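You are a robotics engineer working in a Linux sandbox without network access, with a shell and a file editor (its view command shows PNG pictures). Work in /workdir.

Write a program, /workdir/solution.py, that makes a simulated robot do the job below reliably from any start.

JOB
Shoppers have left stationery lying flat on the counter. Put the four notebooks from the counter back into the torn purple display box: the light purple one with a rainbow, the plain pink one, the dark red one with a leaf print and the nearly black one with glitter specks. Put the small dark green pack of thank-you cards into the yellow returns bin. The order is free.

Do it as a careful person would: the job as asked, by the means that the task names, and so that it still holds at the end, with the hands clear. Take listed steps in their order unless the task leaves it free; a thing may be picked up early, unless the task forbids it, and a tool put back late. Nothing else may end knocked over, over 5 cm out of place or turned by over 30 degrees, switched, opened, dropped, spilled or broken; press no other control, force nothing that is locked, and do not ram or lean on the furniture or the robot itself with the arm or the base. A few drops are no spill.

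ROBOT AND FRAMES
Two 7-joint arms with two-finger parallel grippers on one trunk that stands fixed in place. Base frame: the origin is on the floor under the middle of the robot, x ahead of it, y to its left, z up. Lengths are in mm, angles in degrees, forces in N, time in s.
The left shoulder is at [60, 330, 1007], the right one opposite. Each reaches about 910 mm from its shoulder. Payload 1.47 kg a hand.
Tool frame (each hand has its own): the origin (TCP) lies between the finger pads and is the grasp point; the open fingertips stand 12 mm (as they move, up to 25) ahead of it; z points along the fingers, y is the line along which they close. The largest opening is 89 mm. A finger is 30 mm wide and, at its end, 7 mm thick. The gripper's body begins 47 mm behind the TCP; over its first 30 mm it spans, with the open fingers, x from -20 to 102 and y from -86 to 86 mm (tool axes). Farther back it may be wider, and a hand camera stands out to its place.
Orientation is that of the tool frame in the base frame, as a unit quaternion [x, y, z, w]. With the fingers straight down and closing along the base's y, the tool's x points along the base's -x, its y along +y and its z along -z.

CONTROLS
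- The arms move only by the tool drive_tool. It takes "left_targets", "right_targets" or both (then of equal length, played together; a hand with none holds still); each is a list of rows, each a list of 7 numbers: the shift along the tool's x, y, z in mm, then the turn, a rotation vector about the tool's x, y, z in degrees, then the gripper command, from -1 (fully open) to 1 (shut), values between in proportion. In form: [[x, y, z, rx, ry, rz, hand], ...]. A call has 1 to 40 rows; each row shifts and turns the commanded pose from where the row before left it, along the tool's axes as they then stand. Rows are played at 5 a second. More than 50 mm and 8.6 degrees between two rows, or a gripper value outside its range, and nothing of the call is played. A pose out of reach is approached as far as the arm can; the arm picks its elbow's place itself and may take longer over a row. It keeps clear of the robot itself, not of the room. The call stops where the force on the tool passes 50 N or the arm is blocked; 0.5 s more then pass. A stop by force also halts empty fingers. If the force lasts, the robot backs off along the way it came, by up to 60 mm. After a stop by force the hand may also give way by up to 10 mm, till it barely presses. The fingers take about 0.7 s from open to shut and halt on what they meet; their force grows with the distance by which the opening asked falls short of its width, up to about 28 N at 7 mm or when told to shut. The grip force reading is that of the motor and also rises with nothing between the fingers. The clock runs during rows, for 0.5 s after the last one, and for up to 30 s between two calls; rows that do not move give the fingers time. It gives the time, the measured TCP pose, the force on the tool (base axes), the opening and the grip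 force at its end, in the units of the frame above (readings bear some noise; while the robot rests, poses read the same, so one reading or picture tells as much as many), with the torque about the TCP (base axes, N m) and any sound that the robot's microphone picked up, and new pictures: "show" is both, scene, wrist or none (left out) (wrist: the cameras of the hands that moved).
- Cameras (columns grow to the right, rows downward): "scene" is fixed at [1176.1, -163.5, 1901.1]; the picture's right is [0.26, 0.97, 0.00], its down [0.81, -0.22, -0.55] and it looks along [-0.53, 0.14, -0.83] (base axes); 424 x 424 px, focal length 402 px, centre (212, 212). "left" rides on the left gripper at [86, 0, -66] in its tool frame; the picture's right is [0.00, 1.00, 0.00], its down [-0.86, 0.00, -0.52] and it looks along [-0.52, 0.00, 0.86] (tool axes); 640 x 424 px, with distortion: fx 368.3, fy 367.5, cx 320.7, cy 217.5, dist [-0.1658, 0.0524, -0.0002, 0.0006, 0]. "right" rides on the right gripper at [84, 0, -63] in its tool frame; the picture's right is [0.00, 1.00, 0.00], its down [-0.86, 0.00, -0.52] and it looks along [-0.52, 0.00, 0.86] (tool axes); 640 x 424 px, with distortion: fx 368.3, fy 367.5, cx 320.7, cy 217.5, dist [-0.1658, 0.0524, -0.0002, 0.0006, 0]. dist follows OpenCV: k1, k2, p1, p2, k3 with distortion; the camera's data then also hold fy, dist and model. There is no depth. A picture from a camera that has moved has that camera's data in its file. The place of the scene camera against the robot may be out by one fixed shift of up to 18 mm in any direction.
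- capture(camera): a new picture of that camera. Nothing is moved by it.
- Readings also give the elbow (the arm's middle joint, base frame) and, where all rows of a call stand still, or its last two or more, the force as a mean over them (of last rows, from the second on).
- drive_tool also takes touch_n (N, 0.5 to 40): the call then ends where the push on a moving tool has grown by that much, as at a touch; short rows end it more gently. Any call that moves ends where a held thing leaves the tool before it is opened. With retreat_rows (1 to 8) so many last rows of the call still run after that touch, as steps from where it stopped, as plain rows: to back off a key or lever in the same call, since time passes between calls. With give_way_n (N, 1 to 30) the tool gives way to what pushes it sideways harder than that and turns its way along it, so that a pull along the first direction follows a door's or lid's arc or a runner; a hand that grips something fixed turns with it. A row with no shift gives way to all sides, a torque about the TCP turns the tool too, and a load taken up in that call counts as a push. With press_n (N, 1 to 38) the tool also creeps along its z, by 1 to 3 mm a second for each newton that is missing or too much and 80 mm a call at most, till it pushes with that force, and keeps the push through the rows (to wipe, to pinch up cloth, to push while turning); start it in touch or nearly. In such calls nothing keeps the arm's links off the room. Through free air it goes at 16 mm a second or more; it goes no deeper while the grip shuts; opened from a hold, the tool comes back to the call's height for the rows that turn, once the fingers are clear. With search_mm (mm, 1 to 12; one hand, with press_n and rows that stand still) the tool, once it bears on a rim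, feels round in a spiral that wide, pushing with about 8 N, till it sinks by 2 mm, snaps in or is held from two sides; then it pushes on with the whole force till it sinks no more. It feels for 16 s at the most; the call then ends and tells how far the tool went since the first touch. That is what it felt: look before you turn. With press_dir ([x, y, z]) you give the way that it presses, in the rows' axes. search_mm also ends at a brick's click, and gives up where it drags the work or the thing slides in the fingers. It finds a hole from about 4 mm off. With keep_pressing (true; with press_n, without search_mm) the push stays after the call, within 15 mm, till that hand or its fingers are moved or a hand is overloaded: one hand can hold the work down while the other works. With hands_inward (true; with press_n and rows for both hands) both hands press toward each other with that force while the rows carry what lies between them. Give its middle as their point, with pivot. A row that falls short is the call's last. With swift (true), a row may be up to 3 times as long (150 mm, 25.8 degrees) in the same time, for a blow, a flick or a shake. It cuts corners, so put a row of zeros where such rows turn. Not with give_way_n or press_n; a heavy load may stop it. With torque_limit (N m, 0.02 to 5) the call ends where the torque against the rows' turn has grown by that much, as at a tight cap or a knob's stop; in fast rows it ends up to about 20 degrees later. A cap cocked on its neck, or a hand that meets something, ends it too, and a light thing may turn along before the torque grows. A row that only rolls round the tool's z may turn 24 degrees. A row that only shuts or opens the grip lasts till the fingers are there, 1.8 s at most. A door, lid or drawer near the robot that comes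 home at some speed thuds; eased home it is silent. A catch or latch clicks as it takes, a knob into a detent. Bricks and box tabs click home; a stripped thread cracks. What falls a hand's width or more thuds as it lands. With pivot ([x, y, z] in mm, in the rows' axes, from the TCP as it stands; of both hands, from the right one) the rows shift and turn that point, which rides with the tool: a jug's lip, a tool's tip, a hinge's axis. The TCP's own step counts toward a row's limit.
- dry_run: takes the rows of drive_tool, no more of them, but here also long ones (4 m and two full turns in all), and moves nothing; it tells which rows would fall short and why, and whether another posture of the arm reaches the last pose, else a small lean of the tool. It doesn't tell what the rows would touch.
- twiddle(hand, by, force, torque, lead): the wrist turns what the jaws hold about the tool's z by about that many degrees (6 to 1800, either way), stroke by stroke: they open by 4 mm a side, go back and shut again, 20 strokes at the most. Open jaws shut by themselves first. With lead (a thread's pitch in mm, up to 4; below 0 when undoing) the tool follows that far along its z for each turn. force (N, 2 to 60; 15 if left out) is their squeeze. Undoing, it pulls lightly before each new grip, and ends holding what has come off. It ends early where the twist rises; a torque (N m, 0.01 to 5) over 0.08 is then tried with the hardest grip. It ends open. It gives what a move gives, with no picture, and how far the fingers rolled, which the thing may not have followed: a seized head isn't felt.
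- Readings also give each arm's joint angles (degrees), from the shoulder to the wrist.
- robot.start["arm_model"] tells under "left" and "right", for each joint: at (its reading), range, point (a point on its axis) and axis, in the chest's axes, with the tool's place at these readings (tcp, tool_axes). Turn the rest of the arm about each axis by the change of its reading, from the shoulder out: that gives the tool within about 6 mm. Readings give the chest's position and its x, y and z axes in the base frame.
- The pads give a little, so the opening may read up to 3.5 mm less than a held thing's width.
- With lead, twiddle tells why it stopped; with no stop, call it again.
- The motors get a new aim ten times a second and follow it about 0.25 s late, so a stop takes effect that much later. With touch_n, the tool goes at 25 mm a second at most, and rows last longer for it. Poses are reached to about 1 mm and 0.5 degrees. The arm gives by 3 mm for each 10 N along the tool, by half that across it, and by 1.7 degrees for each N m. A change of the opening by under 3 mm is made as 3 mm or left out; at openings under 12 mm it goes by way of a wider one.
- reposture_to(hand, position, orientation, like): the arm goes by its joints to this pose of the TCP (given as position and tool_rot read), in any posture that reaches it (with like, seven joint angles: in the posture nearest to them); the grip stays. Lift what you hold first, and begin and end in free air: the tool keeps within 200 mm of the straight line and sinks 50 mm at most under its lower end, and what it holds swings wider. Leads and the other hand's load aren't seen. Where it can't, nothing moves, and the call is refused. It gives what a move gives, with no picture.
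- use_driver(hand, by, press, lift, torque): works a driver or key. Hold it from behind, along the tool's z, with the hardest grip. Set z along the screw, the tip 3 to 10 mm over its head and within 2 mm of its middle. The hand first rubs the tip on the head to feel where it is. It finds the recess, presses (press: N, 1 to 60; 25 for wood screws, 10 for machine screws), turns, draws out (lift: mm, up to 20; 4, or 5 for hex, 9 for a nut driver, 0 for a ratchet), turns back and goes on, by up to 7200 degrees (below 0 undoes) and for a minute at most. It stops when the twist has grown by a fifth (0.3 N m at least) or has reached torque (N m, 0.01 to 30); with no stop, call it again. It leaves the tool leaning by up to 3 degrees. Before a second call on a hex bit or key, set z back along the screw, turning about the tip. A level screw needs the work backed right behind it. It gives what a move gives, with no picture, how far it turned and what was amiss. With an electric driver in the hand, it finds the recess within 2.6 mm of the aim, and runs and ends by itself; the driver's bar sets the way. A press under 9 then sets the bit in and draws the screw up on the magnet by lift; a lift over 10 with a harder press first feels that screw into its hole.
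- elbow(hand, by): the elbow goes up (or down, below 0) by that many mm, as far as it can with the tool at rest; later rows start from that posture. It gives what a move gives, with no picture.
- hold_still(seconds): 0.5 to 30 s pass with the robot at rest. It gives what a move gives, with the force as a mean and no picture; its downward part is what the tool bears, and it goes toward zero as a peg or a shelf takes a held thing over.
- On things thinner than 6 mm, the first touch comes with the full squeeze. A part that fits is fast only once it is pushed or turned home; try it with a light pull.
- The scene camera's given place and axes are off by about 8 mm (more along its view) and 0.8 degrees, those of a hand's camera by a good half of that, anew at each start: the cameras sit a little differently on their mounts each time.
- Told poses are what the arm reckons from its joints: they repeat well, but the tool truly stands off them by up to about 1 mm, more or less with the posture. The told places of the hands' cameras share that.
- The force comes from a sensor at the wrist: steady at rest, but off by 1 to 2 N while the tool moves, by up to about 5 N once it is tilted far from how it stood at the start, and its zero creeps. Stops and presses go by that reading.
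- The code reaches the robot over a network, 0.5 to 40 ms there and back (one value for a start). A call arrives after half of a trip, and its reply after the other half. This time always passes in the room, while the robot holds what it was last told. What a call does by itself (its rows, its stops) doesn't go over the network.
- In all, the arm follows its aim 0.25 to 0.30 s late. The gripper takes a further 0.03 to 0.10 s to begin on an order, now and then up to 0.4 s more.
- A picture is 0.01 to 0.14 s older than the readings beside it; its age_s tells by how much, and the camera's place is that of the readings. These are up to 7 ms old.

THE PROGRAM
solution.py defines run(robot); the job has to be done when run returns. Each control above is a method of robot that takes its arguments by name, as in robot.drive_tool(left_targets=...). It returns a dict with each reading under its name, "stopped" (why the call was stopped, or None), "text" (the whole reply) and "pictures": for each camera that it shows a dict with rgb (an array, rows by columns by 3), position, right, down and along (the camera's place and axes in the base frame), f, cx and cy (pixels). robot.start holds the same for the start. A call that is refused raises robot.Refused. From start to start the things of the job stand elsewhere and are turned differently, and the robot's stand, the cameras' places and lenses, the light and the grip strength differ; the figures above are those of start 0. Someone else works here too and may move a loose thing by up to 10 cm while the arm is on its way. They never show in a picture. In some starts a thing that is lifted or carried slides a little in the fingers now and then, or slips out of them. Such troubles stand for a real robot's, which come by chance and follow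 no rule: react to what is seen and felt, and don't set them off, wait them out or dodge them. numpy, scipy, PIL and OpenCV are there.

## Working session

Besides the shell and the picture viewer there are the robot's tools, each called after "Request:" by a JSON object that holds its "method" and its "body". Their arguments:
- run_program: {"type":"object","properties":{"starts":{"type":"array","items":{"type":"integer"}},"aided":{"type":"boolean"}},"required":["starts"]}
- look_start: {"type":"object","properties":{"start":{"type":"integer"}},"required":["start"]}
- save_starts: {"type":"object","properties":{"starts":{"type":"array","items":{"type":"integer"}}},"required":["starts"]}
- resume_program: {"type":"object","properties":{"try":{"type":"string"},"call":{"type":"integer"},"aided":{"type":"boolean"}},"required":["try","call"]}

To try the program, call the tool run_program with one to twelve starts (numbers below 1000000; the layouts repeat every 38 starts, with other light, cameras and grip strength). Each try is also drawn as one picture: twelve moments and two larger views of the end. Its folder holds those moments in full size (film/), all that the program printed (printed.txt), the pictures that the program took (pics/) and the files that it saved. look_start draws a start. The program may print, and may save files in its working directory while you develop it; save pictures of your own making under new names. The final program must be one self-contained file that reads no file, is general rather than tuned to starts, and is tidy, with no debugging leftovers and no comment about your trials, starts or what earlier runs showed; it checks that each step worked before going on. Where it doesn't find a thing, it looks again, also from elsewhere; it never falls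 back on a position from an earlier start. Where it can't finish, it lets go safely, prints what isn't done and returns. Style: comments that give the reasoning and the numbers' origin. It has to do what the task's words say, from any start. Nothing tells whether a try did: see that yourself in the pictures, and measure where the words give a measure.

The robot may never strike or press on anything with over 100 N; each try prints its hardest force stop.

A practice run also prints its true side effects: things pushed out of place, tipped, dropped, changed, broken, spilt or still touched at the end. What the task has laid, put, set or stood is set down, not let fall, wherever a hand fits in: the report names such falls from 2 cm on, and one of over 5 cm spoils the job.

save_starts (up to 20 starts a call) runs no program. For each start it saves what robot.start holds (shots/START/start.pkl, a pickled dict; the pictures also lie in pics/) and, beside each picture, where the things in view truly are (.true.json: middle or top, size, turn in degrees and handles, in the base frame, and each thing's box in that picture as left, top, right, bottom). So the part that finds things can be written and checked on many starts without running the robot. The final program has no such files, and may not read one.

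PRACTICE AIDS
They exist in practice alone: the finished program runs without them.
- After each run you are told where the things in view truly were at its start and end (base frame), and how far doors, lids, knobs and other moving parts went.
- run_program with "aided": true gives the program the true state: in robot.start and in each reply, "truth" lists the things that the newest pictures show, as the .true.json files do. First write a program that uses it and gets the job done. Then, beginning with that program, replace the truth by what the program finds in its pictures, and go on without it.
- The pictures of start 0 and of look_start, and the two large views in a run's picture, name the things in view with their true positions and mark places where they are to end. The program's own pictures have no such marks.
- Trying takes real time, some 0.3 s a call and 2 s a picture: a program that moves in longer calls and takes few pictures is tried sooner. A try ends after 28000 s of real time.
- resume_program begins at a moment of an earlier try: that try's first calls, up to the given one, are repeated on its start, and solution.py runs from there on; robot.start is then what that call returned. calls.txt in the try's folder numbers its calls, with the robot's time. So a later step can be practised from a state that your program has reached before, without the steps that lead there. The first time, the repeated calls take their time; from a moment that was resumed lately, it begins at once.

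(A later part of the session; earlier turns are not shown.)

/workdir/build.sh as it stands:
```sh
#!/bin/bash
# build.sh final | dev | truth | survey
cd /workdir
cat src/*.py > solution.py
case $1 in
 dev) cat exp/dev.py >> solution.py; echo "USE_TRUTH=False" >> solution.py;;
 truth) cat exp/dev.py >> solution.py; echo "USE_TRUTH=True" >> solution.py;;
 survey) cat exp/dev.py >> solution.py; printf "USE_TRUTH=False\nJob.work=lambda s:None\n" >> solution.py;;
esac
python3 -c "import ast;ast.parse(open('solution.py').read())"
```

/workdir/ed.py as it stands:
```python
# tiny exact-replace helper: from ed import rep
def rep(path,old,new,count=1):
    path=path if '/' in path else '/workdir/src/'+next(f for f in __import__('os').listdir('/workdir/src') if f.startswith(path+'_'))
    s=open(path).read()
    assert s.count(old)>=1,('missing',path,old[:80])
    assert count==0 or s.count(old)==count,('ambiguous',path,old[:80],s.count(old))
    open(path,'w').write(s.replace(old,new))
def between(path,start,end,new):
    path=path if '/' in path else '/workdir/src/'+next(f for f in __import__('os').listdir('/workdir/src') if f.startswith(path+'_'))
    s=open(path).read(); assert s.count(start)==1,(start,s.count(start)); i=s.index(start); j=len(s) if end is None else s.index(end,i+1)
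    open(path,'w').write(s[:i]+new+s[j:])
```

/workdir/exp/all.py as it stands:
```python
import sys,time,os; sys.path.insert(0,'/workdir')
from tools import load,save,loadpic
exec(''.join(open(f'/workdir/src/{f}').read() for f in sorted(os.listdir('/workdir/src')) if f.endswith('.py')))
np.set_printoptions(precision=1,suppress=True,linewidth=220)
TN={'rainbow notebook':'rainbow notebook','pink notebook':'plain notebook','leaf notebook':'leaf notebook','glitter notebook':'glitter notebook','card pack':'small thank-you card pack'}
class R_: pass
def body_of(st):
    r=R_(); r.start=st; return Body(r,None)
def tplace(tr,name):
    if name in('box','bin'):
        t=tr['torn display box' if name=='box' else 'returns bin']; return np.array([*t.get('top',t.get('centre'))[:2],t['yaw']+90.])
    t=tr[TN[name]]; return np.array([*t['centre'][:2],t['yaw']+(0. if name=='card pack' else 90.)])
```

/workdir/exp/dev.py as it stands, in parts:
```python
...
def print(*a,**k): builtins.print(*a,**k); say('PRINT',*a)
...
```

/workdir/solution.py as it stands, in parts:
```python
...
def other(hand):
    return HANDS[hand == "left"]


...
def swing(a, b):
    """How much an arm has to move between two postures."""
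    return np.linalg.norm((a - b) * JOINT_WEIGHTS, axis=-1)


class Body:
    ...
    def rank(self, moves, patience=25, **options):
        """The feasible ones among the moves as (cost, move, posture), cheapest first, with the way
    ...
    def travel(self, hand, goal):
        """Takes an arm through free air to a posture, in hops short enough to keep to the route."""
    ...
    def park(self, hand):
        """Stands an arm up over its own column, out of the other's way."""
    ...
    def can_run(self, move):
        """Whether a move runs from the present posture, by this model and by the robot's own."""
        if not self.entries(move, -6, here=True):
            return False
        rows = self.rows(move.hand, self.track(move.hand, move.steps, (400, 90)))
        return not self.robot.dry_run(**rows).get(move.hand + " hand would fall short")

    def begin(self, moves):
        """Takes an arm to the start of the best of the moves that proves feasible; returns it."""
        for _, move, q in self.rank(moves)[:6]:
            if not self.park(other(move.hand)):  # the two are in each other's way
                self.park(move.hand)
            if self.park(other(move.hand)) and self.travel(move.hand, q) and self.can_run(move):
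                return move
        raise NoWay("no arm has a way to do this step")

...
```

View /workdir/tmp/a.png

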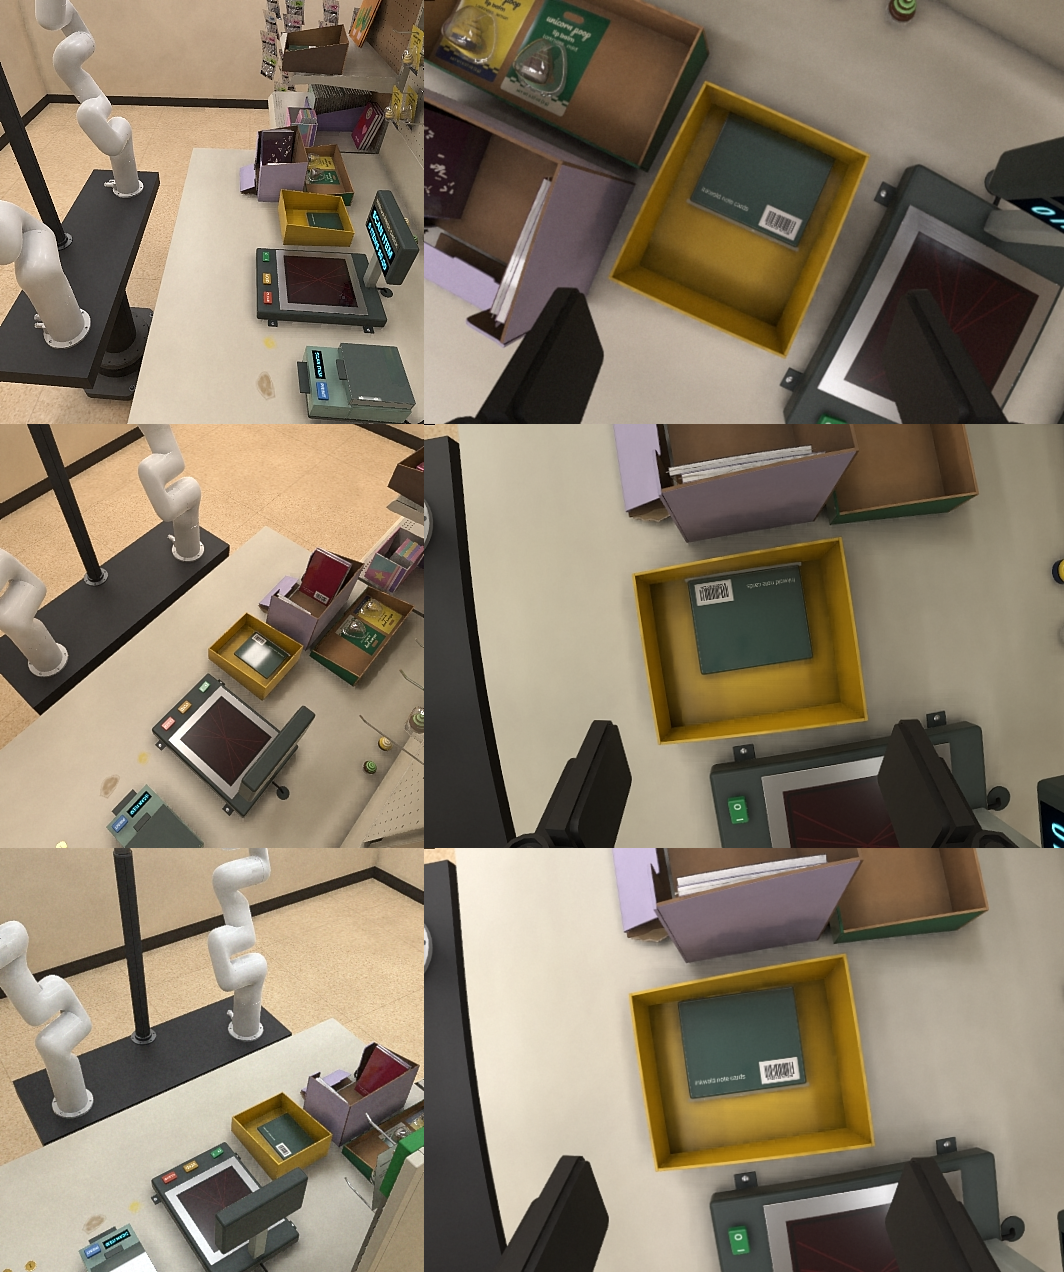

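```bash
cd /workdir && cat exp/mock.py; cat src_bak4/*.py > solution.py;  OMP_NUM_THREADS=1 timeout 550 python3 exp/mock.py 13 | tail -3 | cut -c1-300; ./build.sh final
```

```text
# kinematic mock: exercises the planning logic without pictures or physics
exec(open('/workdir/exp/all.py').read())
import traceback
rng=np.random.default_rng(0)
class Refused(Exception): pass
class Mock:
    Refused=Refused
    def __init__(s,n):
        st,tr=load(n); s.start=st; s.st=dict(st); s.tr=tr
        s.arms={h:Arm(st['arm_model'][h],st['chest position']) for h in HANDS}
        s.pl={f:tplace(tr,f.name) for f in FLATS}; s.homes={k:tplace(tr,k) for k in('box','bin')}
        box=s.homes['box']; yaw=np.round(wrap(box[2],180)/45)*45; rev=abs(wrap(box[2]-yaw))>90
        off={4:(321,152),12:(310,180),26:(333,190),2:(283,243),16:(286,228),28:(305,224),32:(289,230),33:(297,140)}.get(n%38,(346,220))
        s.C=combine((box[0],box[1],yaw),(-off[0],off[1],0)); s.held=None; s.clock=0; s.calls=0; s.min=[]
    def put(s,h,q):
        p,R=s.arms[h].pose(q); s.st=dict(s.st); s.st[h+'_joint angles']=np.array(q); s.st[h+'_position']=p[0]; s.st[h+'_tool_rot']=Rotation.from_matrix(R[0]).as_quat(); s.st['stopped']=None; s.st['clock']=s.clock; s.calls+=1
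        return s.st
    def reposture_to(s,hand,position,orientation,like):
        s.clock+=1.8; return s.put(hand,like)
    def dry_run(s,**k): return {}
    def hold_still(s,seconds): return dict(s.st,stopped=None)
    def capture(s,camera): return {'pictures':{camera:camera}}
    def drive_tool(s,left_targets=None,right_targets=None,touch_n=None,press_n=None,press_dir=None):
        h='left' if left_targets else 'right'; rows=left_targets or right_targets; a=s.arms[h]
        q=np.array([s.st[h+'_joint angles']],float); p,R=(x[0] for x in a.pose(q)); p0,R0=p,R; stop=None; s.clock+=0.5
        for r in rows:
            assert np.linalg.norm(r[:3])<=50 and np.linalg.norm(r[3:6])<=8.6
            p=p+R@r[:3]; R=R@Rotation.from_rotvec(r[3:6],degrees=True).as_matrix(); s.clock+=0.25
            gap=44.4*(1-r[6])
            if touch_n and (R@r[:3])[2]<-1:
                L=job.body.loads[h]
                low=(p+R[:,2]*L.ahead)[2]-864 if L else (p+R[:,2]*fingertip(gap))[2]-867-TIP_HALF*np.hypot(*R[:2,2])
                if low<0: p=p-UP*low; stop='touch'
            q,e=a.solve(q,p,R,8)
            if e[0]>3 or np.minimum(q-a.low,a.high-q).min()<4: print('   MOCK falls short',e,q); break
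            if stop: break
        if press_n:
            f=min(s.pl,key=lambda f:np.hypot(*(s.pl[f][:2]-p0[:2]))); d=bearing((R@R0.T)[:,0])
            t0=p0+R0[:,2]*fingertip(gap); t1=p+R[:,2]*fingertip(gap); d*=0.98
            s.pl[f]=np.array([*(t1[:2]+(turn(UP,d)@(np.r_[s.pl[f][:2],0]-t0))[:2]),s.pl[f][2]+d])+rng.normal(0,1.5,3)
        if gap<1 and s.held is None and s.st[h+'_finger_gap']>20:
            s.held=min(s.pl,key=lambda f:np.hypot(*(s.pl[f][:2]-p[:2]))); s.pl.pop(s.held)
        if gap>12: s.held=None
        s.put(h,q[0]); s.st[h+'_finger_gap']=max(gap,s.held.thick if s.held else 0); s.st['stopped']=stop
        return s.st
class V:
    on_hand=True; basis=np.eye(3)
    def without(s,h): return s
def find_mount(*s): return np.zeros(3)
def view(self,cam,pic,counter):
    v=V(); h=pic if pic in HANDS else 'left'; p,R=self.pose(h); v.eye=p+R@CAMERA; return v
Body.view=view
def find_front(v): return combine(M.C,(0,-300,0))
def find_corner(v,f): return M.C
def front_edge(*a): return 0.
def find_flat(v,flat,c,near=None): return M.pl[flat]+rng.normal(0,(2,2,.5)) if flat in M.pl else None
def shows_inside(*a): return True
def has_shifted(*a): return False
def lies_at(*a): return True
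def find_container(v,kind,c,near=None): return M.homes[kind]+rng.normal(0,(2,2,.7))
VERB=os.environ.get('V'); stats={}
def wm(cls,name):
    f=getattr(cls,name)
    def g(self,*a,**k):
        stats[name]=stats.get(name,0)+1
        if VERB and name!='begin': print('%.0f'%M.clock,name,[(x.name,relative(M.C,M.pl[x]) if x in M.pl else None) for x in a if isinstance(x,Flat)])
        r=f(self,*a,**k)
        if VERB and name=='begin': print('    ',r.hand,'cost %.0f'%r.cost,self.joints(r.hand), r.detail if r.detail is not None and not isinstance(r.detail[0],Load) else '')
        return r
    setattr(cls,name,g)
for n in ('find','slide','pinch','stand','lay','recover'): wm(Job,n)
wm(Body,'begin')
_r=Body.route
def r_(s,hand,goal,growth):
    t=time.time(); r=_r(s,hand,goal,growth)
    if r and s.loads[hand]:
        q=np.vstack([np.linspace(a,b,int(swing(a,b)/3)+2) for a,b in zip([s.joints(hand)]+r,r)]); p,R=s.arms[hand].pose(q); m=p+R@s.loads[hand].middle; c=into_place(M.C,m)
        stats.setdefault('carry',[]).append('%d/%d/%d/%.1f/%d'%(c[:,0].min(),c[:,2].max()-TOP,len(q)*3,job.risk(m,R).mean(),time.time()-t))
    pass; stats['route_t']=round(stats.get('route_t',0)+time.time()-t,1)
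    if r is None: stats['noroute']=stats.get('noroute',0)+1
    if VERB and (r is None or len(r)>1): print('       route',hand,s.joints(hand),'->',goal,growth,r and len(r),'%.1fs'%(time.time()-t))
    return r
Body.route=r_
_c=Body.can_run
def c_(s,m):
    r=_c(s,m)
    if not r: stats['cannot']=stats.get('cannot',0)+1; VERB and print('       cannot run')
    return r
Body.can_run=c_
_i=Job.__init__
def i_(s,r):
    global job; job=s; _i(s,r)
Job.__init__=i_
for n in [int(a) for a in sys.argv[1:]]:
    M=Mock(n); M.start=dict(M.start,pictures={h:h for h in HANDS+("scene",)}); stats.clear(); t=time.time()
    try: run(M)
    except Exception: traceback.print_exc()
    print(n,'done',len(job.done),stats,'clock %.0f calls %d cpu %.0f'%(M.clock,M.calls,time.time()-t),flush=True)
13 done 5 {'begin': 26, 'route_t': 77.6, 'slide': 8, 'pinch': 5, 'stand': 4, 'carry': ['88/148/126/1.2/4', '91/139/75/0.4/0', '86/290/207/3.4/4', '83/140/183/0.1/1', '75/161/63/1.5/0'], 'noroute': 10, 'lay': 1} clock 332 calls 176 cpu 149
```

```bash
cd /workdir && V=1 OMP_NUM_THREADS=1 timeout 550 python3 exp/mock.py 13 | cut -c1-200 | grep -n -B3 -A2 "None [0-9.]*s" | head -60
```

```text
25-     left cost 0 [  41.2   24.3   43.4  133.6 -105.9   99.9 -120.9] 
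26-152 pinch []
27-160 stand []
28:       route left [  31.9   19.1   37.1  136.4 -116.    88.4 -120.1] -> [ 104.    62.7 -117.7  104.3   55.2  106.7   33. ] True None 5.9s
29:       route left [  31.9   19.1   37.1  136.4 -116.    88.4 -120.1] -> [ 104.    62.7 -117.7  104.3   55.2  106.7   33. ] True None 6.0s
30:       route left [  31.9   19.1   37.1  136.4 -116.    88.4 -120.1] -> [ 104.    62.7 -117.7  104.3   55.2  106.7   33. ] False None 5.9s
31:       route left [  31.9   19.1   37.1  136.4 -116.    88.4 -120.1] -> [ 104.    62.7 -117.7  104.3   55.2  106.7   33. ] False None 6.3s
32:       route left [  31.9   19.1   37.1  136.4 -116.    88.4 -120.1] -> [ 104.    62.7 -117.7  104.3   55.2  106.7   33. ] False None 5.6s
33:       route left [  31.9   19.1   37.1  136.4 -116.    88.4 -120.1] -> [ 104.    62.7 -117.7  104.3   55.2  106.7   33. ] True None 6.4s
34:       route left [  31.9   19.1   37.1  136.4 -116.    88.4 -120.1] -> [ 104.    62.7 -117.7  104.3   55.2  106.7   33. ] True None 6.2s
35:       route left [  31.9   19.1   37.1  136.4 -116.    88.4 -120.1] -> [ 104.    62.7 -117.7  104.3   55.2  106.7   33. ] False None 6.0s
36:       route left [  31.9   19.1   37.1  136.4 -116.    88.4 -120.1] -> [ 104.    62.7 -117.7  104.3   55.2  106.7   33. ] False None 6.1s
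37:       route left [  31.9   19.1   37.1  136.4 -116.    88.4 -120.1] -> [ 104.    62.7 -117.7  104.3   55.2  106.7   33. ] False None 6.2s
38-       route left [  31.9   19.1   37.1  136.4 -116.    88.4 -120.1] -> [-96.1 -44.9  64.3  78.9  37.6 102.5  26.4] True 4 5.0s
39-     left cost 145 [-96.1 -44.9  64.3  78.9  37.6 102.5  26.4] (1, 47.0)
```

```bash
cd /workdir && python3 - <<'E'
from ed import *
rep('e','''        for _, move, q in self.rank(moves)[:6]:
            if not self.park(other(move.hand)):  # the two are in each other's way
                self.park(move.hand)
            if self.park(other(move.hand)) and self.travel(move.hand, q) and self.can_run(move):
                return move
''','''        barred = []  # postures that no route has led to; several moves may begin at the same one
        ways = ((move, q) for _, move, q in self.rank(moves)
                if not any(hand == move.hand and swing(q, bad) < 10 for hand, bad in barred))
        for move, q in itertools.islice(ways, 6):
            if not self.park(other(move.hand)):  # the two are in each other's way
                self.park(move.hand)
            if not (self.park(other(move.hand)) and self.travel(move.hand, q)):
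                barred.append((move.hand, q))
            elif self.can_run(move):
                return move
''')
E
./build.sh final; (OMP_NUM_THREADS=1 timeout 550 python3 exp/mock.py 13 > tmp/m1.txt 2>&1 & OMP_NUM_THREADS=1 timeout 550 python3 exp/mock.py 33 17 > tmp/m2.txt 2>&1; wait); tail -n 12 tmp/m1.txt tmp/m2.txt | cut -c1-260; awk 'length>110' solution.py | wc -l
```

```text
==> tmp/m1.txt <==
13 done 5 {'begin': 26, 'route_t': 45.9, 'slide': 8, 'pinch': 5, 'stand': 4, 'carry': ['88/148/126/1.2/4', '91/139/75/0.4/0', '86/290/231/3.1/5', '73/137/132/0.7/1', '75/161/69/1.2/0'], 'noroute': 6, 'lay': 1} clock 330 calls 175 cpu 118

==> tmp/m2.txt <==
33 done 5 {'begin': 25, 'route_t': 13.3, 'slide': 7, 'pinch': 5, 'stand': 4, 'carry': ['87/413/144/2.6/1', '33/318/141/2.4/1', '87/432/141/1.7/0', '95/320/153/1.9/0', '75/206/240/1.6/0'], 'lay': 1, 'noroute': 2} clock 296 calls 159 cpu 80
17 done 5 {'begin': 27, 'route_t': 7.8, 'slide': 10, 'pinch': 5, 'stand': 4, 'carry': ['87/163/135/0.5/0', '89/128/165/0.2/0', '74/129/81/0.4/0', '86/182/315/0.9/4', '80/194/108/2.1/0'], 'lay': 1} clock 335 calls 175 cpu 80
0
```

Request:
{"method": "run_program", "body": {"starts": [169,152,153,154,155,157,158,159,160,164,186,187], "aided": false}}

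```text
start 169: the program ran to its end; ended at 500 s after 298 calls; force stops 0; side effects: none; picture: runs/036_start169/film.png
truly, at the start (base frame, mm): rainbow notebook middle [433.0, 66.0, 863.0], turned -64.0 degrees; torn display box top [566.0, 298.0, 863.0], turned -45.0 degrees; plain notebook middle [253.0, 214.0, 863.0], turned -123.0 degrees; leaf notebook middle [541.0, -60.0, 863.0], turned 143.0 degrees; glitter notebook middle [670.0, -193.0, 863.0], turned 34.0 degrees; small thank-you card pack middle [826.0, -305.0, 865.0], turned -1.0 degrees; returns bin middle [728.0, 106.0, 902.0], turned -45.0 degrees
truly, at the end (base frame, mm): rainbow notebook middle [628.0, 221.0, 936.0], turned -133.0 degrees; torn display box top [567.0, 297.0, 863.0], turned -45.0 degrees; plain notebook middle [620.0, 246.0, 934.0], turned -133.0 degrees; leaf notebook middle [622.0, 231.0, 936.0], turned -133.0 degrees; glitter notebook middle [489.0, 352.0, 937.0], turned 47.0 degrees; small thank-you card pack middle [758.0, 139.0, 868.0], turned -46.0 degrees; returns bin middle [729.0, 107.0, 902.0], turned -45.0 degrees
truly, parts that move: torn box flap turns from 88 (shut) to 0 (open) degrees: -0 at the start, -0 to -0 on the way, -0 at the end; price checker switch turns from -12 (shut) to 12 (open) degrees: 12 at the start, 12 to 12 on the way, 12 at the end; void key slides from 0 (shut) to 3 (open) mm: -0 at the start, -0 to -0 on the way, -0 at the end; clear key slides from 0 (shut) to 3 (open) mm: -0 at the start, -0 to -0 on the way, -0 at the end; top stock chest drawer slides from 0 (shut) to 615 (open) mm: 0 at the start, 0 to 0 on the way, 0 at the end; second stock chest drawer slides from 0 (shut) to 615 (open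) mm: 0 at the start, 0 to 0 on the way, 0 at the end; left counter cupboard door turns from 0 (shut) to 108 (open) degrees: 0 at the start, 0 to 0 on the way, 0 at the end
leaf notebook: the leaf notebook is not in the left hand

start 152: the program ran to its end; ended at 531 s after 330 calls; force stops 0; side effects: none; picture: runs/036_start152/film.png
truly, at the start (base frame, mm): rainbow notebook middle [469.0, 19.0, 863.0], turned 139.0 degrees; torn display box top [601.0, 263.0, 863.0], turned -45.0 degrees; plain notebook middle [305.0, 195.0, 863.0], turned -38.0 degrees; leaf notebook middle [608.0, -85.0, 863.0], turned -45.0 degrees; glitter notebook middle [733.0, -184.0, 863.0], turned 36.0 degrees; small thank-you card pack middle [839.0, -391.0, 865.0], turned 132.0 degrees; returns bin middle [764.0, 71.0, 902.0], turned -45.0 degrees; torn box flap middle [532.0, 182.0, 870.0], turned to -0.0 degrees (shut 88.0, open 0.0); torn display box middle [601.0, 262.0, 944.0], turned -45.0 degrees
truly, at the end (base frame, mm): rainbow notebook middle [661.0, 199.0, 936.0], turned 47.0 degrees; torn display box top [602.0, 262.0, 863.0], turned -45.0 degrees; plain notebook middle [665.0, 186.0, 937.0], turned -133.0 degrees; leaf notebook middle [527.0, 321.0, 937.0], turned -131.0 degrees; glitter notebook middle [649.0, 204.0, 934.0], turned 47.0 degrees; small thank-you card pack middle [795.0, 100.0, 868.0], turned 135.0 degrees; returns bin middle [764.0, 71.0, 902.0], turned -45.0 degrees
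truly, parts that move: torn box flap turns from 88 (shut) to 0 (open) degrees: -0 at the start, -0 to -0 on the way, -0 at the end; price checker switch turns from -12 (shut) to 12 (open) degrees: 12 at the start, 12 to 12 on the way, 12 at the end; void key slides from 0 (shut) to 3 (open) mm: -0 at the start, -0 to -0 on the way, -0 at the end; clear key slides from 0 (shut) to 3 (open) mm: -0 at the start, -0 to -0 on the way, -0 at the end; top stock chest drawer slides from 0 (shut) to 615 (open) mm: 0 at the start, 0 to 0 on the way, 0 at the end; second stock chest drawer slides from 0 (shut) to 615 (open) mm: 0 at the start, 0 to 0 on the way, 0 at the end; left counter cupboard door turns from 0 (shut) to 108 (open) degrees: 0 at the start, 0 to 0 on the way, 0 at the end; right counter cupboard door turns from 0 (shut) to 108 (open) degrees: 0 at the start, 0 to 0 on the way, 0 at the end
pink notebook: the pink notebook is not in the left hand

start 153: the program ran to its end; ended at 422 s after 251 calls; force stops 0; side effects: none; picture: runs/036_start153/film.png
truly, at the start (base frame, mm): rainbow notebook middle [297.0, -330.0, 863.0], turned -7.0 degrees; torn display box top [511.0, -240.0, 863.0], turned -90.0 degrees; plain notebook middle [249.0, -79.0, 863.0], turned -77.0 degrees; leaf notebook middle [270.0, -490.0, 863.0], turned -90.0 degrees; glitter notebook middle [293.0, -649.0, 863.0], turned 74.0 degrees; small thank-you card pack middle [250.0, -931.0, 865.0], turned 18.0 degrees; returns bin middle [565.0, -502.0, 902.0], turned 3.0 degrees; pencil tin tray middle [637.0, 158.0, 1225.0], turned -90.0 degrees; memo pad middle [610.0, 75.0, 926.0], turned -90.0 degrees; torn display box middle [510.0, -240.0, 944.0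], turned -90.0 degrees; torn box flap middle [405.0, -248.0, 870.0], turned to -0.0 degrees (shut 88.0, open 0.0); memo pad middle [623.0, 71.0, 926.0], turned -90.0 degrees; memo pad middle [636.0, 75.0, 926.0], turned -90.0 degrees; memo pad box middle [623.0, 88.0, 916.0], turned -90.0 degrees; memo pad middle [649.0, 71.0, 926.0], turned -90.0 degrees
truly, at the end (base frame, mm): rainbow notebook middle [505.0, -159.0, 935.0], turned 5.0 degrees; torn display box top [511.0, -240.0, 863.0], turned -90.0 degrees; plain notebook middle [506.0, -330.0, 937.0], turned 2.0 degrees; leaf notebook middle [507.0, -146.0, 937.0], turned 5.0 degrees; glitter notebook middle [505.0, -341.0, 937.0], turned -178.0 degrees; small thank-you card pack middle [559.0, -458.0, 868.0], turned -176.0 degrees; returns bin middle [565.0, -501.0, 902.0], turned 4.0 degrees
truly, parts that move: torn box flap turns from 88 (shut) to 0 (open) degrees: -0 at the start, -0 to -0 on the way, -0 at the end; price checker switch turns from -12 (shut) to 12 (open) degrees: 12 at the start, 12 to 12 on the way, 12 at the end; void key slides from 0 (shut) to 3 (open) mm: -0 at the start, -0 to -0 on the way, -0 at the end; clear key slides from 0 (shut) to 3 (open) mm: -0 at the start, -0 to -0 on the way, -0 at the end; print key slides from 0 (shut) to 3 (open) mm: -0 at the start, -0 to -0 on the way, -0 at the end; label printer lid turns from 0 (shut) to 110 (open) degrees: -0 at the start, -0 to -0 on the way, -0 at the end; left counter cupboard door turns from 0 (shut) to 108 (open) degrees: 0 at the start, 0 to 0 on the way, 0 at the end; top stock chest drawer slides from 0 (shut) to 615 (open) mm: 0 at the start, 0 to 0 on the way, 0 at the end

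start 154: the program ran to its end; ended at 434 s after 254 calls; force stops 0; side effects: none; picture: runs/036_start154/film.png
truly, at the start (base frame, mm): rainbow notebook middle [394.0, 36.0, 863.0], turned 122.0 degrees; torn display box top [491.0, 208.0, 863.0], turned 139.0 degrees; plain notebook middle [247.0, 167.0, 863.0], turned 50.0 degrees; leaf notebook middle [512.0, -68.0, 863.0], turned 134.0 degrees; glitter notebook middle [640.0, -209.0, 863.0], turned -41.0 degrees; small thank-you card pack middle [807.0, -322.0, 865.0], turned -90.0 degrees; returns bin middle [754.0, 112.0, 902.0], turned 125.0 degrees; torn display box middle [491.0, 209.0, 944.0], turned 139.0 degrees; torn box flap middle [554.0, 293.0, 870.0], turned to -0.0 degrees (shut 88.0, open 0.0)
truly, at the end (base frame, mm): rainbow notebook middle [408.0, 264.0, 937.0], turned -130.0 degrees; plain notebook middle [422.0, 257.0, 936.0], turned 50.0 degrees; leaf notebook middle [556.0, 152.0, 937.0], turned 53.0 degrees; glitter notebook middle [568.0, 149.0, 937.0], turned 53.0 degrees; small thank-you card pack middle [791.0, 136.0, 868.0], turned -55.0 degrees; returns bin middle [756.0, 113.0, 902.0], turned 125.0 degrees
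truly, parts that move: torn box flap turns from 88 (shut) to 0 (open) degrees: -0 at the start, -0 to -0 on the way, -0 at the end; price checker switch turns from -12 (shut) to 12 (open) degrees: 12 at the start, 12 to 12 on the way, 12 at the end; void key slides from 0 (shut) to 3 (open) mm: -0 at the start, -0 to -0 on the way, -0 at the end; clear key slides from 0 (shut) to 3 (open) mm: -0 at the start, -0 to -0 on the way, -0 at the end; left counter cupboard door turns from 0 (shut) to 108 (open) degrees: 0 at the start, 0 to 0 on the way, 0 at the end; top stock chest drawer slides from 0 (shut) to 615 (open) mm: 0 at the start, 0 to 0 on the way, 0 at the end; second stock chest drawer slides from 0 (shut) to 615 (open) mm: 0 at the start, 0 to 0 on the way, 0 at the end; label printer lid turns from 0 (shut) to 110 (open) degrees: -0 at the start, -0 to -0 on the way, -0 at the end

start 155: the program ran to its end; ended at 802 s after 481 calls; force stops 0; side effects: none; picture: runs/036_start155/film.png
truly, at the start (base frame, mm): rainbow notebook middle [310.0, 195.0, 863.0], turned 1.0 degrees; torn display box top [561.0, 260.0, 863.0], turned -90.0 degrees; plain notebook middle [285.0, 416.0, 863.0], turned 26.0 degrees; leaf notebook middle [320.0, 10.0, 863.0], turned -90.0 degrees; glitter notebook middle [320.0, -140.0, 863.0], turned -90.0 degrees; small thank-you card pack middle [391.0, -533.0, 865.0], turned -89.0 degrees; returns bin middle [666.0, 8.0, 902.0], turned -99.0 degrees; price checker switch middle [506.0, -163.0, 899.0], turned to 12.0 degrees (shut -12.0, open 12.0); void key middle [506.0, -240.0, 898.0], slid to -0.0 (shut 0.0, open 3.0); clear key middle [506.0, -300.0, 898.0], slid to -0.0 (shut 0.0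, open 3.0); torn box flap middle [455.0, 252.0, 870.0], turned to -0.0 degrees (shut 88.0, open 0.0); torn display box middle [560.0, 260.0, 944.0], turned -90.0 degrees
truly, at the end (base frame, mm): rainbow notebook middle [566.0, 163.0, 937.0], turned 2.0 degrees; torn display box top [561.0, 260.0, 863.0], turned -90.0 degrees; plain notebook middle [556.0, 353.0, 937.0], turned 4.0 degrees; leaf notebook middle [564.0, 174.0, 936.0], turned 2.0 degrees; glitter notebook middle [559.0, 342.0, 936.0], turned 4.0 degrees; small thank-you card pack middle [711.0, 7.0, 868.0], turned -99.0 degrees; returns bin middle [668.0, 7.0, 902.0], turned -99.0 degrees
truly, parts that move: price checker switch turns from -12 (shut) to 12 (open) degrees: 12 at the start, 12 to 12 on the way, 12 at the end; void key slides from 0 (shut) to 3 (open) mm: -0 at the start, -0 to -0 on the way, -0 at the end; clear key slides from 0 (shut) to 3 (open) mm: -0 at the start, -0 to -0 on the way, -0 at the end; torn box flap turns from 88 (shut) to 0 (open) degrees: -0 at the start, -0 to -0 on the way, -0 at the end; top stock chest drawer slides from 0 (shut) to 615 (open) mm: 0 at the start, 0 to 0 on the way, 0 at the end; second stock chest drawer slides from 0 (shut) to 615 (open) mm: 0 at the start, 0 to 0 on the way, 0 at the end; print key slides from 0 (shut) to 3 (open) mm: -0 at the start, -0 to -0 on the way, -0 at the end; label printer lid turns from 0 (shut) to 110 (open) degrees: -0 at the start, -0 to -0 on the way, -0 at the end
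rainbow notebook: the rainbow notebook is not in the left hand
card pack: the card pack is not in the right hand
glitter notebook: the glitter notebook is not in the left hand
glitter notebook: the glitter notebook is not in the left hand
glitter notebook: the glitter notebook is not in the left hand

start 157: the program ran to its end; ended at 409 s after 250 calls; force stops 0; side effects: none; picture: runs/036_start157/film.png
truly, at the start (base frame, mm): rainbow notebook middle [274.0, -243.0, 863.0], turned -96.0 degrees; torn display box top [511.0, -190.0, 863.0], turned -90.0 degrees; plain notebook middle [292.0, -96.0, 863.0], turned -87.0 degrees; leaf notebook middle [284.0, -454.0, 863.0], turned -93.0 degrees; glitter notebook middle [270.0, -590.0, 863.0], turned -90.0 degrees; small thank-you card pack middle [280.0, -728.0, 865.0], turned 52.0 degrees; returns bin middle [520.0, -448.0, 902.0], turned -76.0 degrees; torn box flap middle [405.0, -198.0, 870.0], turned to -0.0 degrees (shut 88.0, open 0.0); torn display box middle [510.0, -190.0, 944.0], turned -90.0 degrees; pencil tin tray middle [637.0, 208.0, 1225.0], turned -90.0 degrees; price checker switch middle [456.0, -612.0, 899.0], turned to 12.0 degrees (shut -12.0, open 12.0); memo pad middle [610.0, 125.0, 926.0], turned -90.0 degrees; void key middle [456.0, -690.0, 898.0], slid to -0.0 (shut 0.0, open 3.0); memo pad middle [623.0, 121.0, 926.0], turned -90.0 degrees
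truly, at the end (base frame, mm): rainbow notebook middle [513.0, -97.0, 936.0], turned 5.0 degrees; plain notebook middle [499.0, -108.0, 936.0], turned -175.0 degrees; leaf notebook middle [515.0, -291.0, 937.0], turned 2.0 degrees; glitter notebook middle [517.0, -274.0, 935.0], turned 2.0 degrees; small thank-you card pack middle [563.0, -442.0, 868.0], turned 104.0 degrees; returns bin middle [520.0, -448.0, 902.0], turned -76.0 degrees
truly, parts that move: torn box flap turns from 88 (shut) to 0 (open) degrees: -0 at the start, -0 to -0 on the way, -0 at the end; price checker switch turns from -12 (shut) to 12 (open) degrees: 12 at the start, 12 to 12 on the way, 12 at the end; void key slides from 0 (shut) to 3 (open) mm: -0 at the start, -0 to -0 on the way, -0 at the end; clear key slides from 0 (shut) to 3 (open) mm: -0 at the start, -0 to -0 on the way, -0 at the end; left counter cupboard door turns from 0 (shut) to 108 (open) degrees: 0 at the start, 0 to 0 on the way, 0 at the end; top stock chest drawer slides from 0 (shut) to 615 (open) mm: 0 at the start, 0 to 0 on the way, 0 at the end; second stock chest drawer slides from 0 (shut) to 615 (open) mm: 0 at the start, 0 to 0 on the way, 0 at the end; label printer lid turns from 0 (shut) to 110 (open) degrees: -0 at the start, -0 to -0 on the way, -0 at the end

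start 158: the program ran to its end; ended at 474 s after 279 calls; force stops 0; side effects: none; picture: runs/036_start158/film.png
truly, at the start (base frame, mm): rainbow notebook middle [390.0, 249.0, 863.0], turned -6.0 degrees; torn display box top [611.0, 310.0, 863.0], turned -90.0 degrees; plain notebook middle [352.0, 438.0, 863.0], turned -120.0 degrees; leaf notebook middle [337.0, 64.0, 863.0], turned -4.0 degrees; glitter notebook middle [359.0, -123.0, 863.0], turned 13.0 degrees; small thank-you card pack middle [347.0, -483.0, 865.0], turned 8.0 degrees; returns bin middle [714.0, 53.0, 902.0], turned 3.0 degrees; price checker switch middle [556.0, -113.0, 899.0], turned to 12.0 degrees (shut -12.0, open 12.0); void key middle [556.0, -190.0, 898.0], slid to -0.0 (shut 0.0, open 3.0); clear key middle [556.0, -250.0, 898.0], slid to -0.0 (shut 0.0, open 3.0); torn box flap middle [505.0, 302.0, 870.0], turned to -0.0 degrees (shut 88.0, open 0.0); torn display box middle [610.0, 310.0, 944.0], turned -90.0 degrees
truly, at the end (base frame, mm): 
truly, parts that move: price checker switch turns from -12 (shut) to 12 (open) degrees: 12 at the start, 12 to 12 on the way, 12 at the end; void key slides from 0 (shut) to 3 (open) mm: -0 at the start, -0 to -0 on the way, -0 at the end; clear key slides from 0 (shut) to 3 (open) mm: -0 at the start, -0 to -0 on the way, -0 at the end; torn box flap turns from 88 (shut) to 0 (open) degrees: -0 at the start, -0 to -0 on the way, -0 at the end; top stock chest drawer slides from 0 (shut) to 615 (open) mm: 0 at the start, 0 to 0 on the way, 0 at the end; second stock chest drawer slides from 0 (shut) to 615 (open) mm: 0 at the start, 0 to 0 on the way, 0 at the end; print key slides from 0 (shut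) to 3 (open) mm: -0 at the start, -0 to -0 on the way, -0 at the end; label printer lid turns from 0 (shut) to 110 (open) degrees: -0 at the start, -0 to -0 on the way, -0 at the end

start 159: the program ran to its end; ended at 460 s after 283 calls; force stops 0; side effects: none; picture: runs/036_start159/film.png
truly, at the start (base frame, mm): rainbow notebook middle [339.0, 129.0, 863.0], turned -31.0 degrees; torn display box top [611.0, 210.0, 863.0], turned -90.0 degrees; plain notebook middle [343.0, 359.0, 863.0], turned -67.0 degrees; leaf notebook middle [370.0, -40.0, 863.0], turned -90.0 degrees; glitter notebook middle [370.0, -190.0, 863.0], turned -90.0 degrees; small thank-you card pack middle [509.0, -538.0, 865.0], turned 140.0 degrees; returns bin middle [561.0, -47.0, 902.0], turned -93.0 degrees; price checker switch middle [556.0, -212.0, 899.0], turned to 12.0 degrees (shut -12.0, open 12.0); torn box flap middle [505.0, 202.0, 870.0], turned to -0.0 degrees (shut 88.0, open 0.0); void key middle [556.0, -290.0, 898.0], slid to -0.0 (shut 0.0, open 3.0); torn display box middle [610.0, 210.0, 944.0], turned -90.0 degrees; clear key middle [556.0, -350.0, 898.0], slid to -0.0 (shut 0.0, open 3.0)
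truly, at the end (base frame, mm): rainbow notebook middle [618.0, 112.0, 937.0], turned 2.0 degrees; torn display box top [611.0, 210.0, 863.0], turned -90.0 degrees; plain notebook middle [605.0, 305.0, 937.0], turned -177.0 degrees; leaf notebook middle [592.0, 292.0, 936.0], turned 3.0 degrees; glitter notebook middle [617.0, 124.0, 936.0], turned 2.0 degrees; small thank-you card pack middle [601.0, -35.0, 868.0], turned 87.0 degrees; returns bin middle [562.0, -47.0, 902.0], turned -93.0 degrees
truly, parts that move: price checker switch turns from -12 (shut) to 12 (open) degrees: 12 at the start, 12 to 12 on the way, 12 at the end; torn box flap turns from 88 (shut) to 0 (open) degrees: -0 at the start, -0 to -0 on the way, -0 at the end; void key slides from 0 (shut) to 3 (open) mm: -0 at the start, -0 to -0 on the way, -0 at the end; clear key slides from 0 (shut) to 3 (open) mm: -0 at the start, -0 to -0 on the way, -0 at the end; top stock chest drawer slides from 0 (shut) to 615 (open) mm: 0 at the start, 0 to 0 on the way, 0 at the end; second stock chest drawer slides from 0 (shut) to 615 (open) mm: 0 at the start, 0 to 0 on the way, 0 at the end; left counter cupboard door turns from 0 (shut) to 108 (open) degrees: 0 at the start, 0 to 0 on the way, 0 at the end; label printer lid turns from 0 (shut) to 110 (open) degrees: -0 at the start, -0 to -0 on the way, -0 at the end
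card pack: the card pack is not in the right hand

start 160: the program ran to its end; ended at 468 s after 266 calls; force stops 0; side effects: none; picture: runs/036_start160/film.png
truly, at the start (base frame, mm): rainbow notebook middle [318.0, 196.0, 863.0], turned -89.0 degrees; torn display box top [561.0, 260.0, 863.0], turned -90.0 degrees; plain notebook middle [285.0, 415.0, 863.0], turned 143.0 degrees; leaf notebook middle [320.0, 10.0, 863.0], turned -90.0 degrees; glitter notebook middle [324.0, -150.0, 863.0], turned -43.0 degrees; small thank-you card pack middle [416.0, -523.0, 865.0], turned 35.0 degrees; returns bin middle [621.0, -6.0, 902.0], turned 179.0 degrees; torn box flap middle [455.0, 252.0, 870.0], turned to -0.0 degrees (shut 88.0, open 0.0); torn display box middle [560.0, 260.0, 944.0], turned -90.0 degrees; price checker switch middle [506.0, -163.0, 899.0], turned to 12.0 degrees (shut -12.0, open 12.0)
truly, at the end (base frame, mm): rainbow notebook middle [564.0, 161.0, 937.0], turned -178.0 degrees; torn display box top [561.0, 260.0, 863.0], turned -90.0 degrees; plain notebook middle [552.0, 354.0, 937.0], turned -176.0 degrees; leaf notebook middle [566.0, 173.0, 936.0], turned 2.0 degrees; glitter notebook middle [564.0, 343.0, 936.0], turned -176.0 degrees; small thank-you card pack middle [619.0, 38.0, 868.0], turned -1.0 degrees; returns bin middle [621.0, -5.0, 902.0], turned 179.0 degrees
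truly, parts that move: torn box flap turns from 88 (shut) to 0 (open) degrees: -0 at the start, -0 to -0 on the way, -0 at the end; price checker switch turns from -12 (shut) to 12 (open) degrees: 12 at the start, 12 to 12 on the way, 12 at the end; void key slides from 0 (shut) to 3 (open) mm: -0 at the start, -0 to -0 on the way, -0 at the end; clear key slides from 0 (shut) to 3 (open) mm: -0 at the start, -0 to -0 on the way, -0 at the end; second stock chest drawer slides from 0 (shut) to 615 (open) mm: 0 at the start, 0 to 0 on the way, 0 at the end; top stock chest drawer slides from 0 (shut) to 615 (open) mm: 0 at the start, 0 to 0 on the way, 0 at the end; third stock chest drawer slides from 0 (shut) to 615 (open) mm: 0 at the start, 0 to 0 on the way, 0 at the end; print key slides from 0 (shut) to 3 (open) mm: -0 at the start, -0 to -0 on the way, -0 at the end

start 164: the program ran to its end; ended at 519 s after 265 calls; force stops 0; side effects: none; picture: runs/036_start164/film.png
truly, at the start (base frame, mm): rainbow notebook middle [310.0, 270.0, 863.0], turned -90.0 degrees; torn display box top [522.0, 395.0, 863.0], turned -100.0 degrees; plain notebook middle [282.0, 412.0, 863.0], turned 84.0 degrees; leaf notebook middle [271.0, 99.0, 863.0], turned -178.0 degrees; glitter notebook middle [377.0, -75.0, 863.0], turned 93.0 degrees; small thank-you card pack middle [316.0, -439.0, 865.0], turned -110.0 degrees; returns bin middle [560.0, 97.0, 902.0], turned -1.0 degrees; price checker switch middle [506.0, -63.0, 899.0], turned to 12.0 degrees (shut -12.0, open 12.0); void key middle [506.0, -140.0, 898.0], slid to -0.0 (shut 0.0, open 3.0); clear key middle [506.0, -200.0, 898.0], slid to -0.0 (shut 0.0, open 3.0); torn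 box flap middle [416.0, 404.0, 870.0], turned to -0.0 degrees (shut 88.0, open 0.0); torn display box middle [521.0, 395.0, 944.0], turned -100.0 degrees
truly, at the end (base frame, mm): rainbow notebook middle [530.0, 487.0, 936.0], turned 175.0 degrees; torn display box top [522.0, 395.0, 863.0], turned -100.0 degrees; plain notebook middle [496.0, 298.0, 937.0], turned -8.0 degrees; leaf notebook middle [516.0, 307.0, 936.0], turned -8.0 degrees; glitter notebook middle [542.0, 476.0, 936.0], turned -5.0 degrees; small thank-you card pack middle [559.0, 141.0, 868.0], turned -2.0 degrees; returns bin middle [560.0, 98.0, 902.0], turned -2.0 degrees
truly, parts that move: price checker switch turns from -12 (shut) to 12 (open) degrees: 12 at the start, 12 to 12 on the way, 12 at the end; void key slides from 0 (shut) to 3 (open) mm: -0 at the start, -0 to -0 on the way, -0 at the end; clear key slides from 0 (shut) to 3 (open) mm: -0 at the start, -0 to -0 on the way, -0 at the end; torn box flap turns from 88 (shut) to 0 (open) degrees: -0 at the start, -0 to -0 on the way, -0 at the end; top stock chest drawer slides from 0 (shut) to 615 (open) mm: 0 at the start, 0 to 0 on the way, 0 at the end; second stock chest drawer slides from 0 (shut) to 615 (open) mm: 0 at the start, 0 to 0 on the way, 0 at the end; left counter cupboard door turns from 0 (shut) to 108 (open) degrees: 0 at the start, 0 to 0 on the way, 0 at the end; print key slides from 0 (shut) to 3 (open) mm: -0 at the start, -0 to -0 on the way, -0 at the end

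start 186: the program ran to its end; ended at 424 s after 244 calls; force stops 0; side effects: none; picture: runs/036_start186/film.png
truly, at the start (base frame, mm): rainbow notebook middle [488.0, 67.0, 863.0], turned -54.0 degrees; torn display box top [601.0, 263.0, 863.0], turned -45.0 degrees; plain notebook middle [306.0, 169.0, 863.0], turned -10.0 degrees; leaf notebook middle [597.0, -92.0, 863.0], turned -122.0 degrees; glitter notebook middle [714.0, -191.0, 863.0], turned -45.0 degrees; small thank-you card pack middle [790.0, -313.0, 865.0], turned -29.0 degrees; returns bin middle [764.0, 71.0, 902.0], turned -45.0 degrees; torn box flap middle [532.0, 182.0, 870.0], turned to -0.0 degrees (shut 88.0, open 0.0); torn display box middle [601.0, 262.0, 944.0], turned -45.0 degrees
truly, at the end (base frame, mm): rainbow notebook middle [655.0, 209.0, 935.0], turned -133.0 degrees; torn display box top [602.0, 262.0, 863.0], turned -45.0 degrees; plain notebook middle [663.0, 202.0, 936.0], turned 47.0 degrees; leaf notebook middle [674.0, 196.0, 937.0], turned -133.0 degrees; glitter notebook middle [529.0, 321.0, 937.0], turned -132.0 degrees; small thank-you card pack middle [792.0, 104.0, 868.0], turned -45.0 degrees; returns bin middle [764.0, 71.0, 902.0], turned -45.0 degrees
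truly, parts that move: torn box flap turns from 88 (shut) to 0 (open) degrees: -0 at the start, -0 to -0 on the way, -0 at the end; price checker switch turns from -12 (shut) to 12 (open) degrees: 12 at the start, 12 to 12 on the way, 12 at the end; void key slides from 0 (shut) to 3 (open) mm: -0 at the start, -0 to -0 on the way, -0 at the end; clear key slides from 0 (shut) to 3 (open) mm: -0 at the start, -0 to -0 on the way, -0 at the end; top stock chest drawer slides from 0 (shut) to 615 (open) mm: 0 at the start, 0 to 0 on the way, 0 at the end; left counter cupboard door turns from 0 (shut) to 108 (open) degrees: 0 at the start, 0 to 0 on the way, 0 at the end; second stock chest drawer slides from 0 (shut) to 615 (open) mm: 0 at the start, 0 to 0 on the way, 0 at the end; right counter cupboard door turns from 0 (shut) to 108 (open) degrees: 0 at the start, 0 to 0 on the way, 0 at the end

start 187: the program ran to its end; ended at 482 s after 288 calls; force stops 0; side effects: none; picture: runs/036_start187/film.png
truly, at the start (base frame, mm): rainbow notebook middle [395.0, -47.0, 863.0], turned -132.0 degrees; torn display box top [531.0, 192.0, 863.0], turned -45.0 degrees; plain notebook middle [274.0, 88.0, 863.0], turned 144.0 degrees; leaf notebook middle [511.0, -165.0, 863.0], turned -61.0 degrees; glitter notebook middle [651.0, -276.0, 863.0], turned 110.0 degrees; small thank-you card pack middle [886.0, -365.0, 865.0], turned 71.0 degrees; returns bin middle [722.0, 9.0, 904.0], turned 57.0 degrees; torn box flap middle [462.0, 111.0, 870.0], turned to -0.0 degrees (shut 88.0, open 0.0); torn display box middle [530.0, 191.0, 944.0], turned -45.0 degrees
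truly, at the end (base frame, mm): rainbow notebook middle [580.0, 134.0, 935.0], turned -134.0 degrees; torn display box top [533.0, 193.0, 863.0], turned -45.0 degrees; plain notebook middle [478.0, 266.0, 935.0], turned -130.0 degrees; leaf notebook middle [593.0, 133.0, 935.0], turned -134.0 degrees; glitter notebook middle [599.0, 121.0, 937.0], turned 46.0 degrees; small thank-you card pack middle [721.0, 37.0, 869.0], turned 144.0 degrees; returns bin middle [722.0, 9.0, 904.0], turned 57.0 degrees
truly, parts that move: torn box flap turns from 88 (shut) to 0 (open) degrees: -0 at the start, -0 to -0 on the way, -0 at the end; price checker switch turns from -12 (shut) to 12 (open) degrees: 12 at the start, 12 to 12 on the way, 12 at the end; void key slides from 0 (shut) to 3 (open) mm: -0 at the start, -0 to -0 on the way, -0 at the end; clear key slides from 0 (shut) to 3 (open) mm: -0 at the start, -0 to -0 on the way, -0 at the end; print key slides from 0 (shut) to 3 (open) mm: -0 at the start, -0 to -0 on the way, -0 at the end; left counter cupboard door turns from 0 (shut) to 108 (open) degrees: 0 at the start, 0 to 0 on the way, 0 at the end; top stock chest drawer slides from 0 (shut) to 615 (open) mm: 0 at the start, 0 to 0 on the way, 0 at the end; second stock chest drawer slides from 0 (shut) to 615 (open) mm: 0 at the start, 0 to 0 on the way, 0 at the end
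card pack: the card pack is not in the right hand
```

```bash
cd /workdir && cp -r src src_bak5 && python3 - <<'E'
import cv2,numpy as np,glob
s=158
fs=sorted(glob.glob(f'runs/036_start{s}/pics/*_left.png')+glob.glob(f'runs/036_start{s}/pics/*_right.png'))
b=cv2.imread(sorted(glob.glob(f'runs/036_start{s}/pics/*_scene.png'))[-1])
cv2.imwrite('tmp/a.png',np.hstack([b,cv2.imread(fs[-1])]))
fs=sorted(glob.glob('runs/036_start155/pics/*.png'))
print(len(fs)); print(' '.join(f.split('/')[-1][:-4] for f in fs[-90:]))
E
awk '$2>470' runs/036_start155/calls.txt | awk '{printf "%s:%s%s ",$1,int($2),substr($4,1,2)}'
```

```text
102
032_left 038_left 051_scene 063_left 064_scene 068_left 071_left 076_left 083_right 087_right 091_right 099_left 119_left 122_left 125_left 128_left 140_scene 151_left 152_scene 157_right 160_right 162_right 164_right 171_right 174_right 178_right 182_right 188_left 199_scene 211_left 212_scene 218_right 221_right 224_right 229_right 231_right 234_right 238_right 244_right 267_right 270_right 273_right 276_right 281_right 284_right 287_right 291_right 298_right 317_scene 327_right 328_scene 331_right 334_right 336_right 338_right 345_right 348_right 351_right 355_right 362_left 379_left 382_left 386_left 389_left 391_left 393_left 399_left 402_left 405_left 410_left 414_left 430_left 433_left 438_left 441_left 445_left 450_left 467_left 470_left 473_left 476_left 480_left 483_left 486_left 490_left 496_left 507_scene 517_left 518_scene 520_scene
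270:470dr 271:471dr 272:473dr 273:487re 274:488re 275:490re 276:491re 277:493re 278:495re 279:497re 280:498re 281:500re 282:502re 283:503re 284:503dr 285:503ca 286:506dr 287:509dr 288:510ho 289:510dr 290:511dr 291:518dr 292:519re 293:519dr 294:520dr 295:520ca 296:521ca 297:541re 298:541dr 299:541ca 300:542dr 301:545dr 302:545ca 303:547dr 304:547ca 305:548dr 306:548ca 307:550dr 308:552dr 309:559dr 310:560dr 311:562dr 312:562ca 313:565re 314:565dr 315:565ca 316:566dr 317:569dr 318:569ca 319:570dr 320:571dr 321:573dr 322:573ca 323:575re 324:576re 325:578re 326:578dr 327:579dr 328:579ca 329:580dr 330:583dr 331:584dr 332:585dr 333:587dr 334:592re 335:593re 336:595re 337:596ho 338:597dr 339:598dr 340:599dr 341:601re 342:603re 343:603dr 344:604dr 345:604ca 346:606re 347:606dr 348:606ca 349:616re 350:616dr 351:616ca 352:618dr 353:621dr 354:621ca 355:622dr 356:622ca 357:625dr 358:625ca 359:626dr 360:629dr 361:636dr 362:637dr 363:638dr 364:638ca 365:642re 366:642dr 367:642ca 368:643dr 369:646dr 370:646ca 371:647dr 372:649dr 373:650dr 374:650ca 375:652re 376:652dr 377:654dr 378:654ca 379:655dr 380:657dr 381:658dr 382:659dr 383:661dr 384:666re 385:667re 386:668ho 387:670dr 388:672dr 389:673dr 390:675re 391:677re 392:677dr 393:678dr 394:678ca 395:680re 396:680dr 397:680ca 398:687re 399:689re 400:689dr 401:689ca 402:691dr 403:693dr 404:693ca 405:697dr 406:698dr 407:701dr 408:701ca 409:702re 410:705re 411:705dr 412:706dr 413:706ca 414:707dr 415:709dr 416:711dr 417:712dr 418:713dr 419:717re 420:718re 421:720re 422:721ho 423:722dr 424:723dr 425:724dr 426:727re 427:727dr 428:728dr 429:728ca 430:729re 431:729dr 432:729ca 433:738re 434:738dr 435:738ca 436:740dr 437:742dr 438:742ca 439:747dr 440:748dr 441:750dr 442:750ca 443:754re 444:754dr 445:754ca 446:755dr 447:758dr 448:758ca 449:759dr 450:760dr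 451:762dr 452:762ca 453:763re 454:766re 455:766dr 456:767dr 457:767ca 458:768dr 459:771dr 460:772dr 461:773dr 462:774dr 463:778re 464:780re 465:781re 466:782re 467:782dr 468:782ca 469:787dr 470:790dr 471:791ho 472:792dr 473:794dr 474:795dr 475:797re 476:797dr 477:798dr 478:798ca 479:798ca 480:801re 481:801ca 
```

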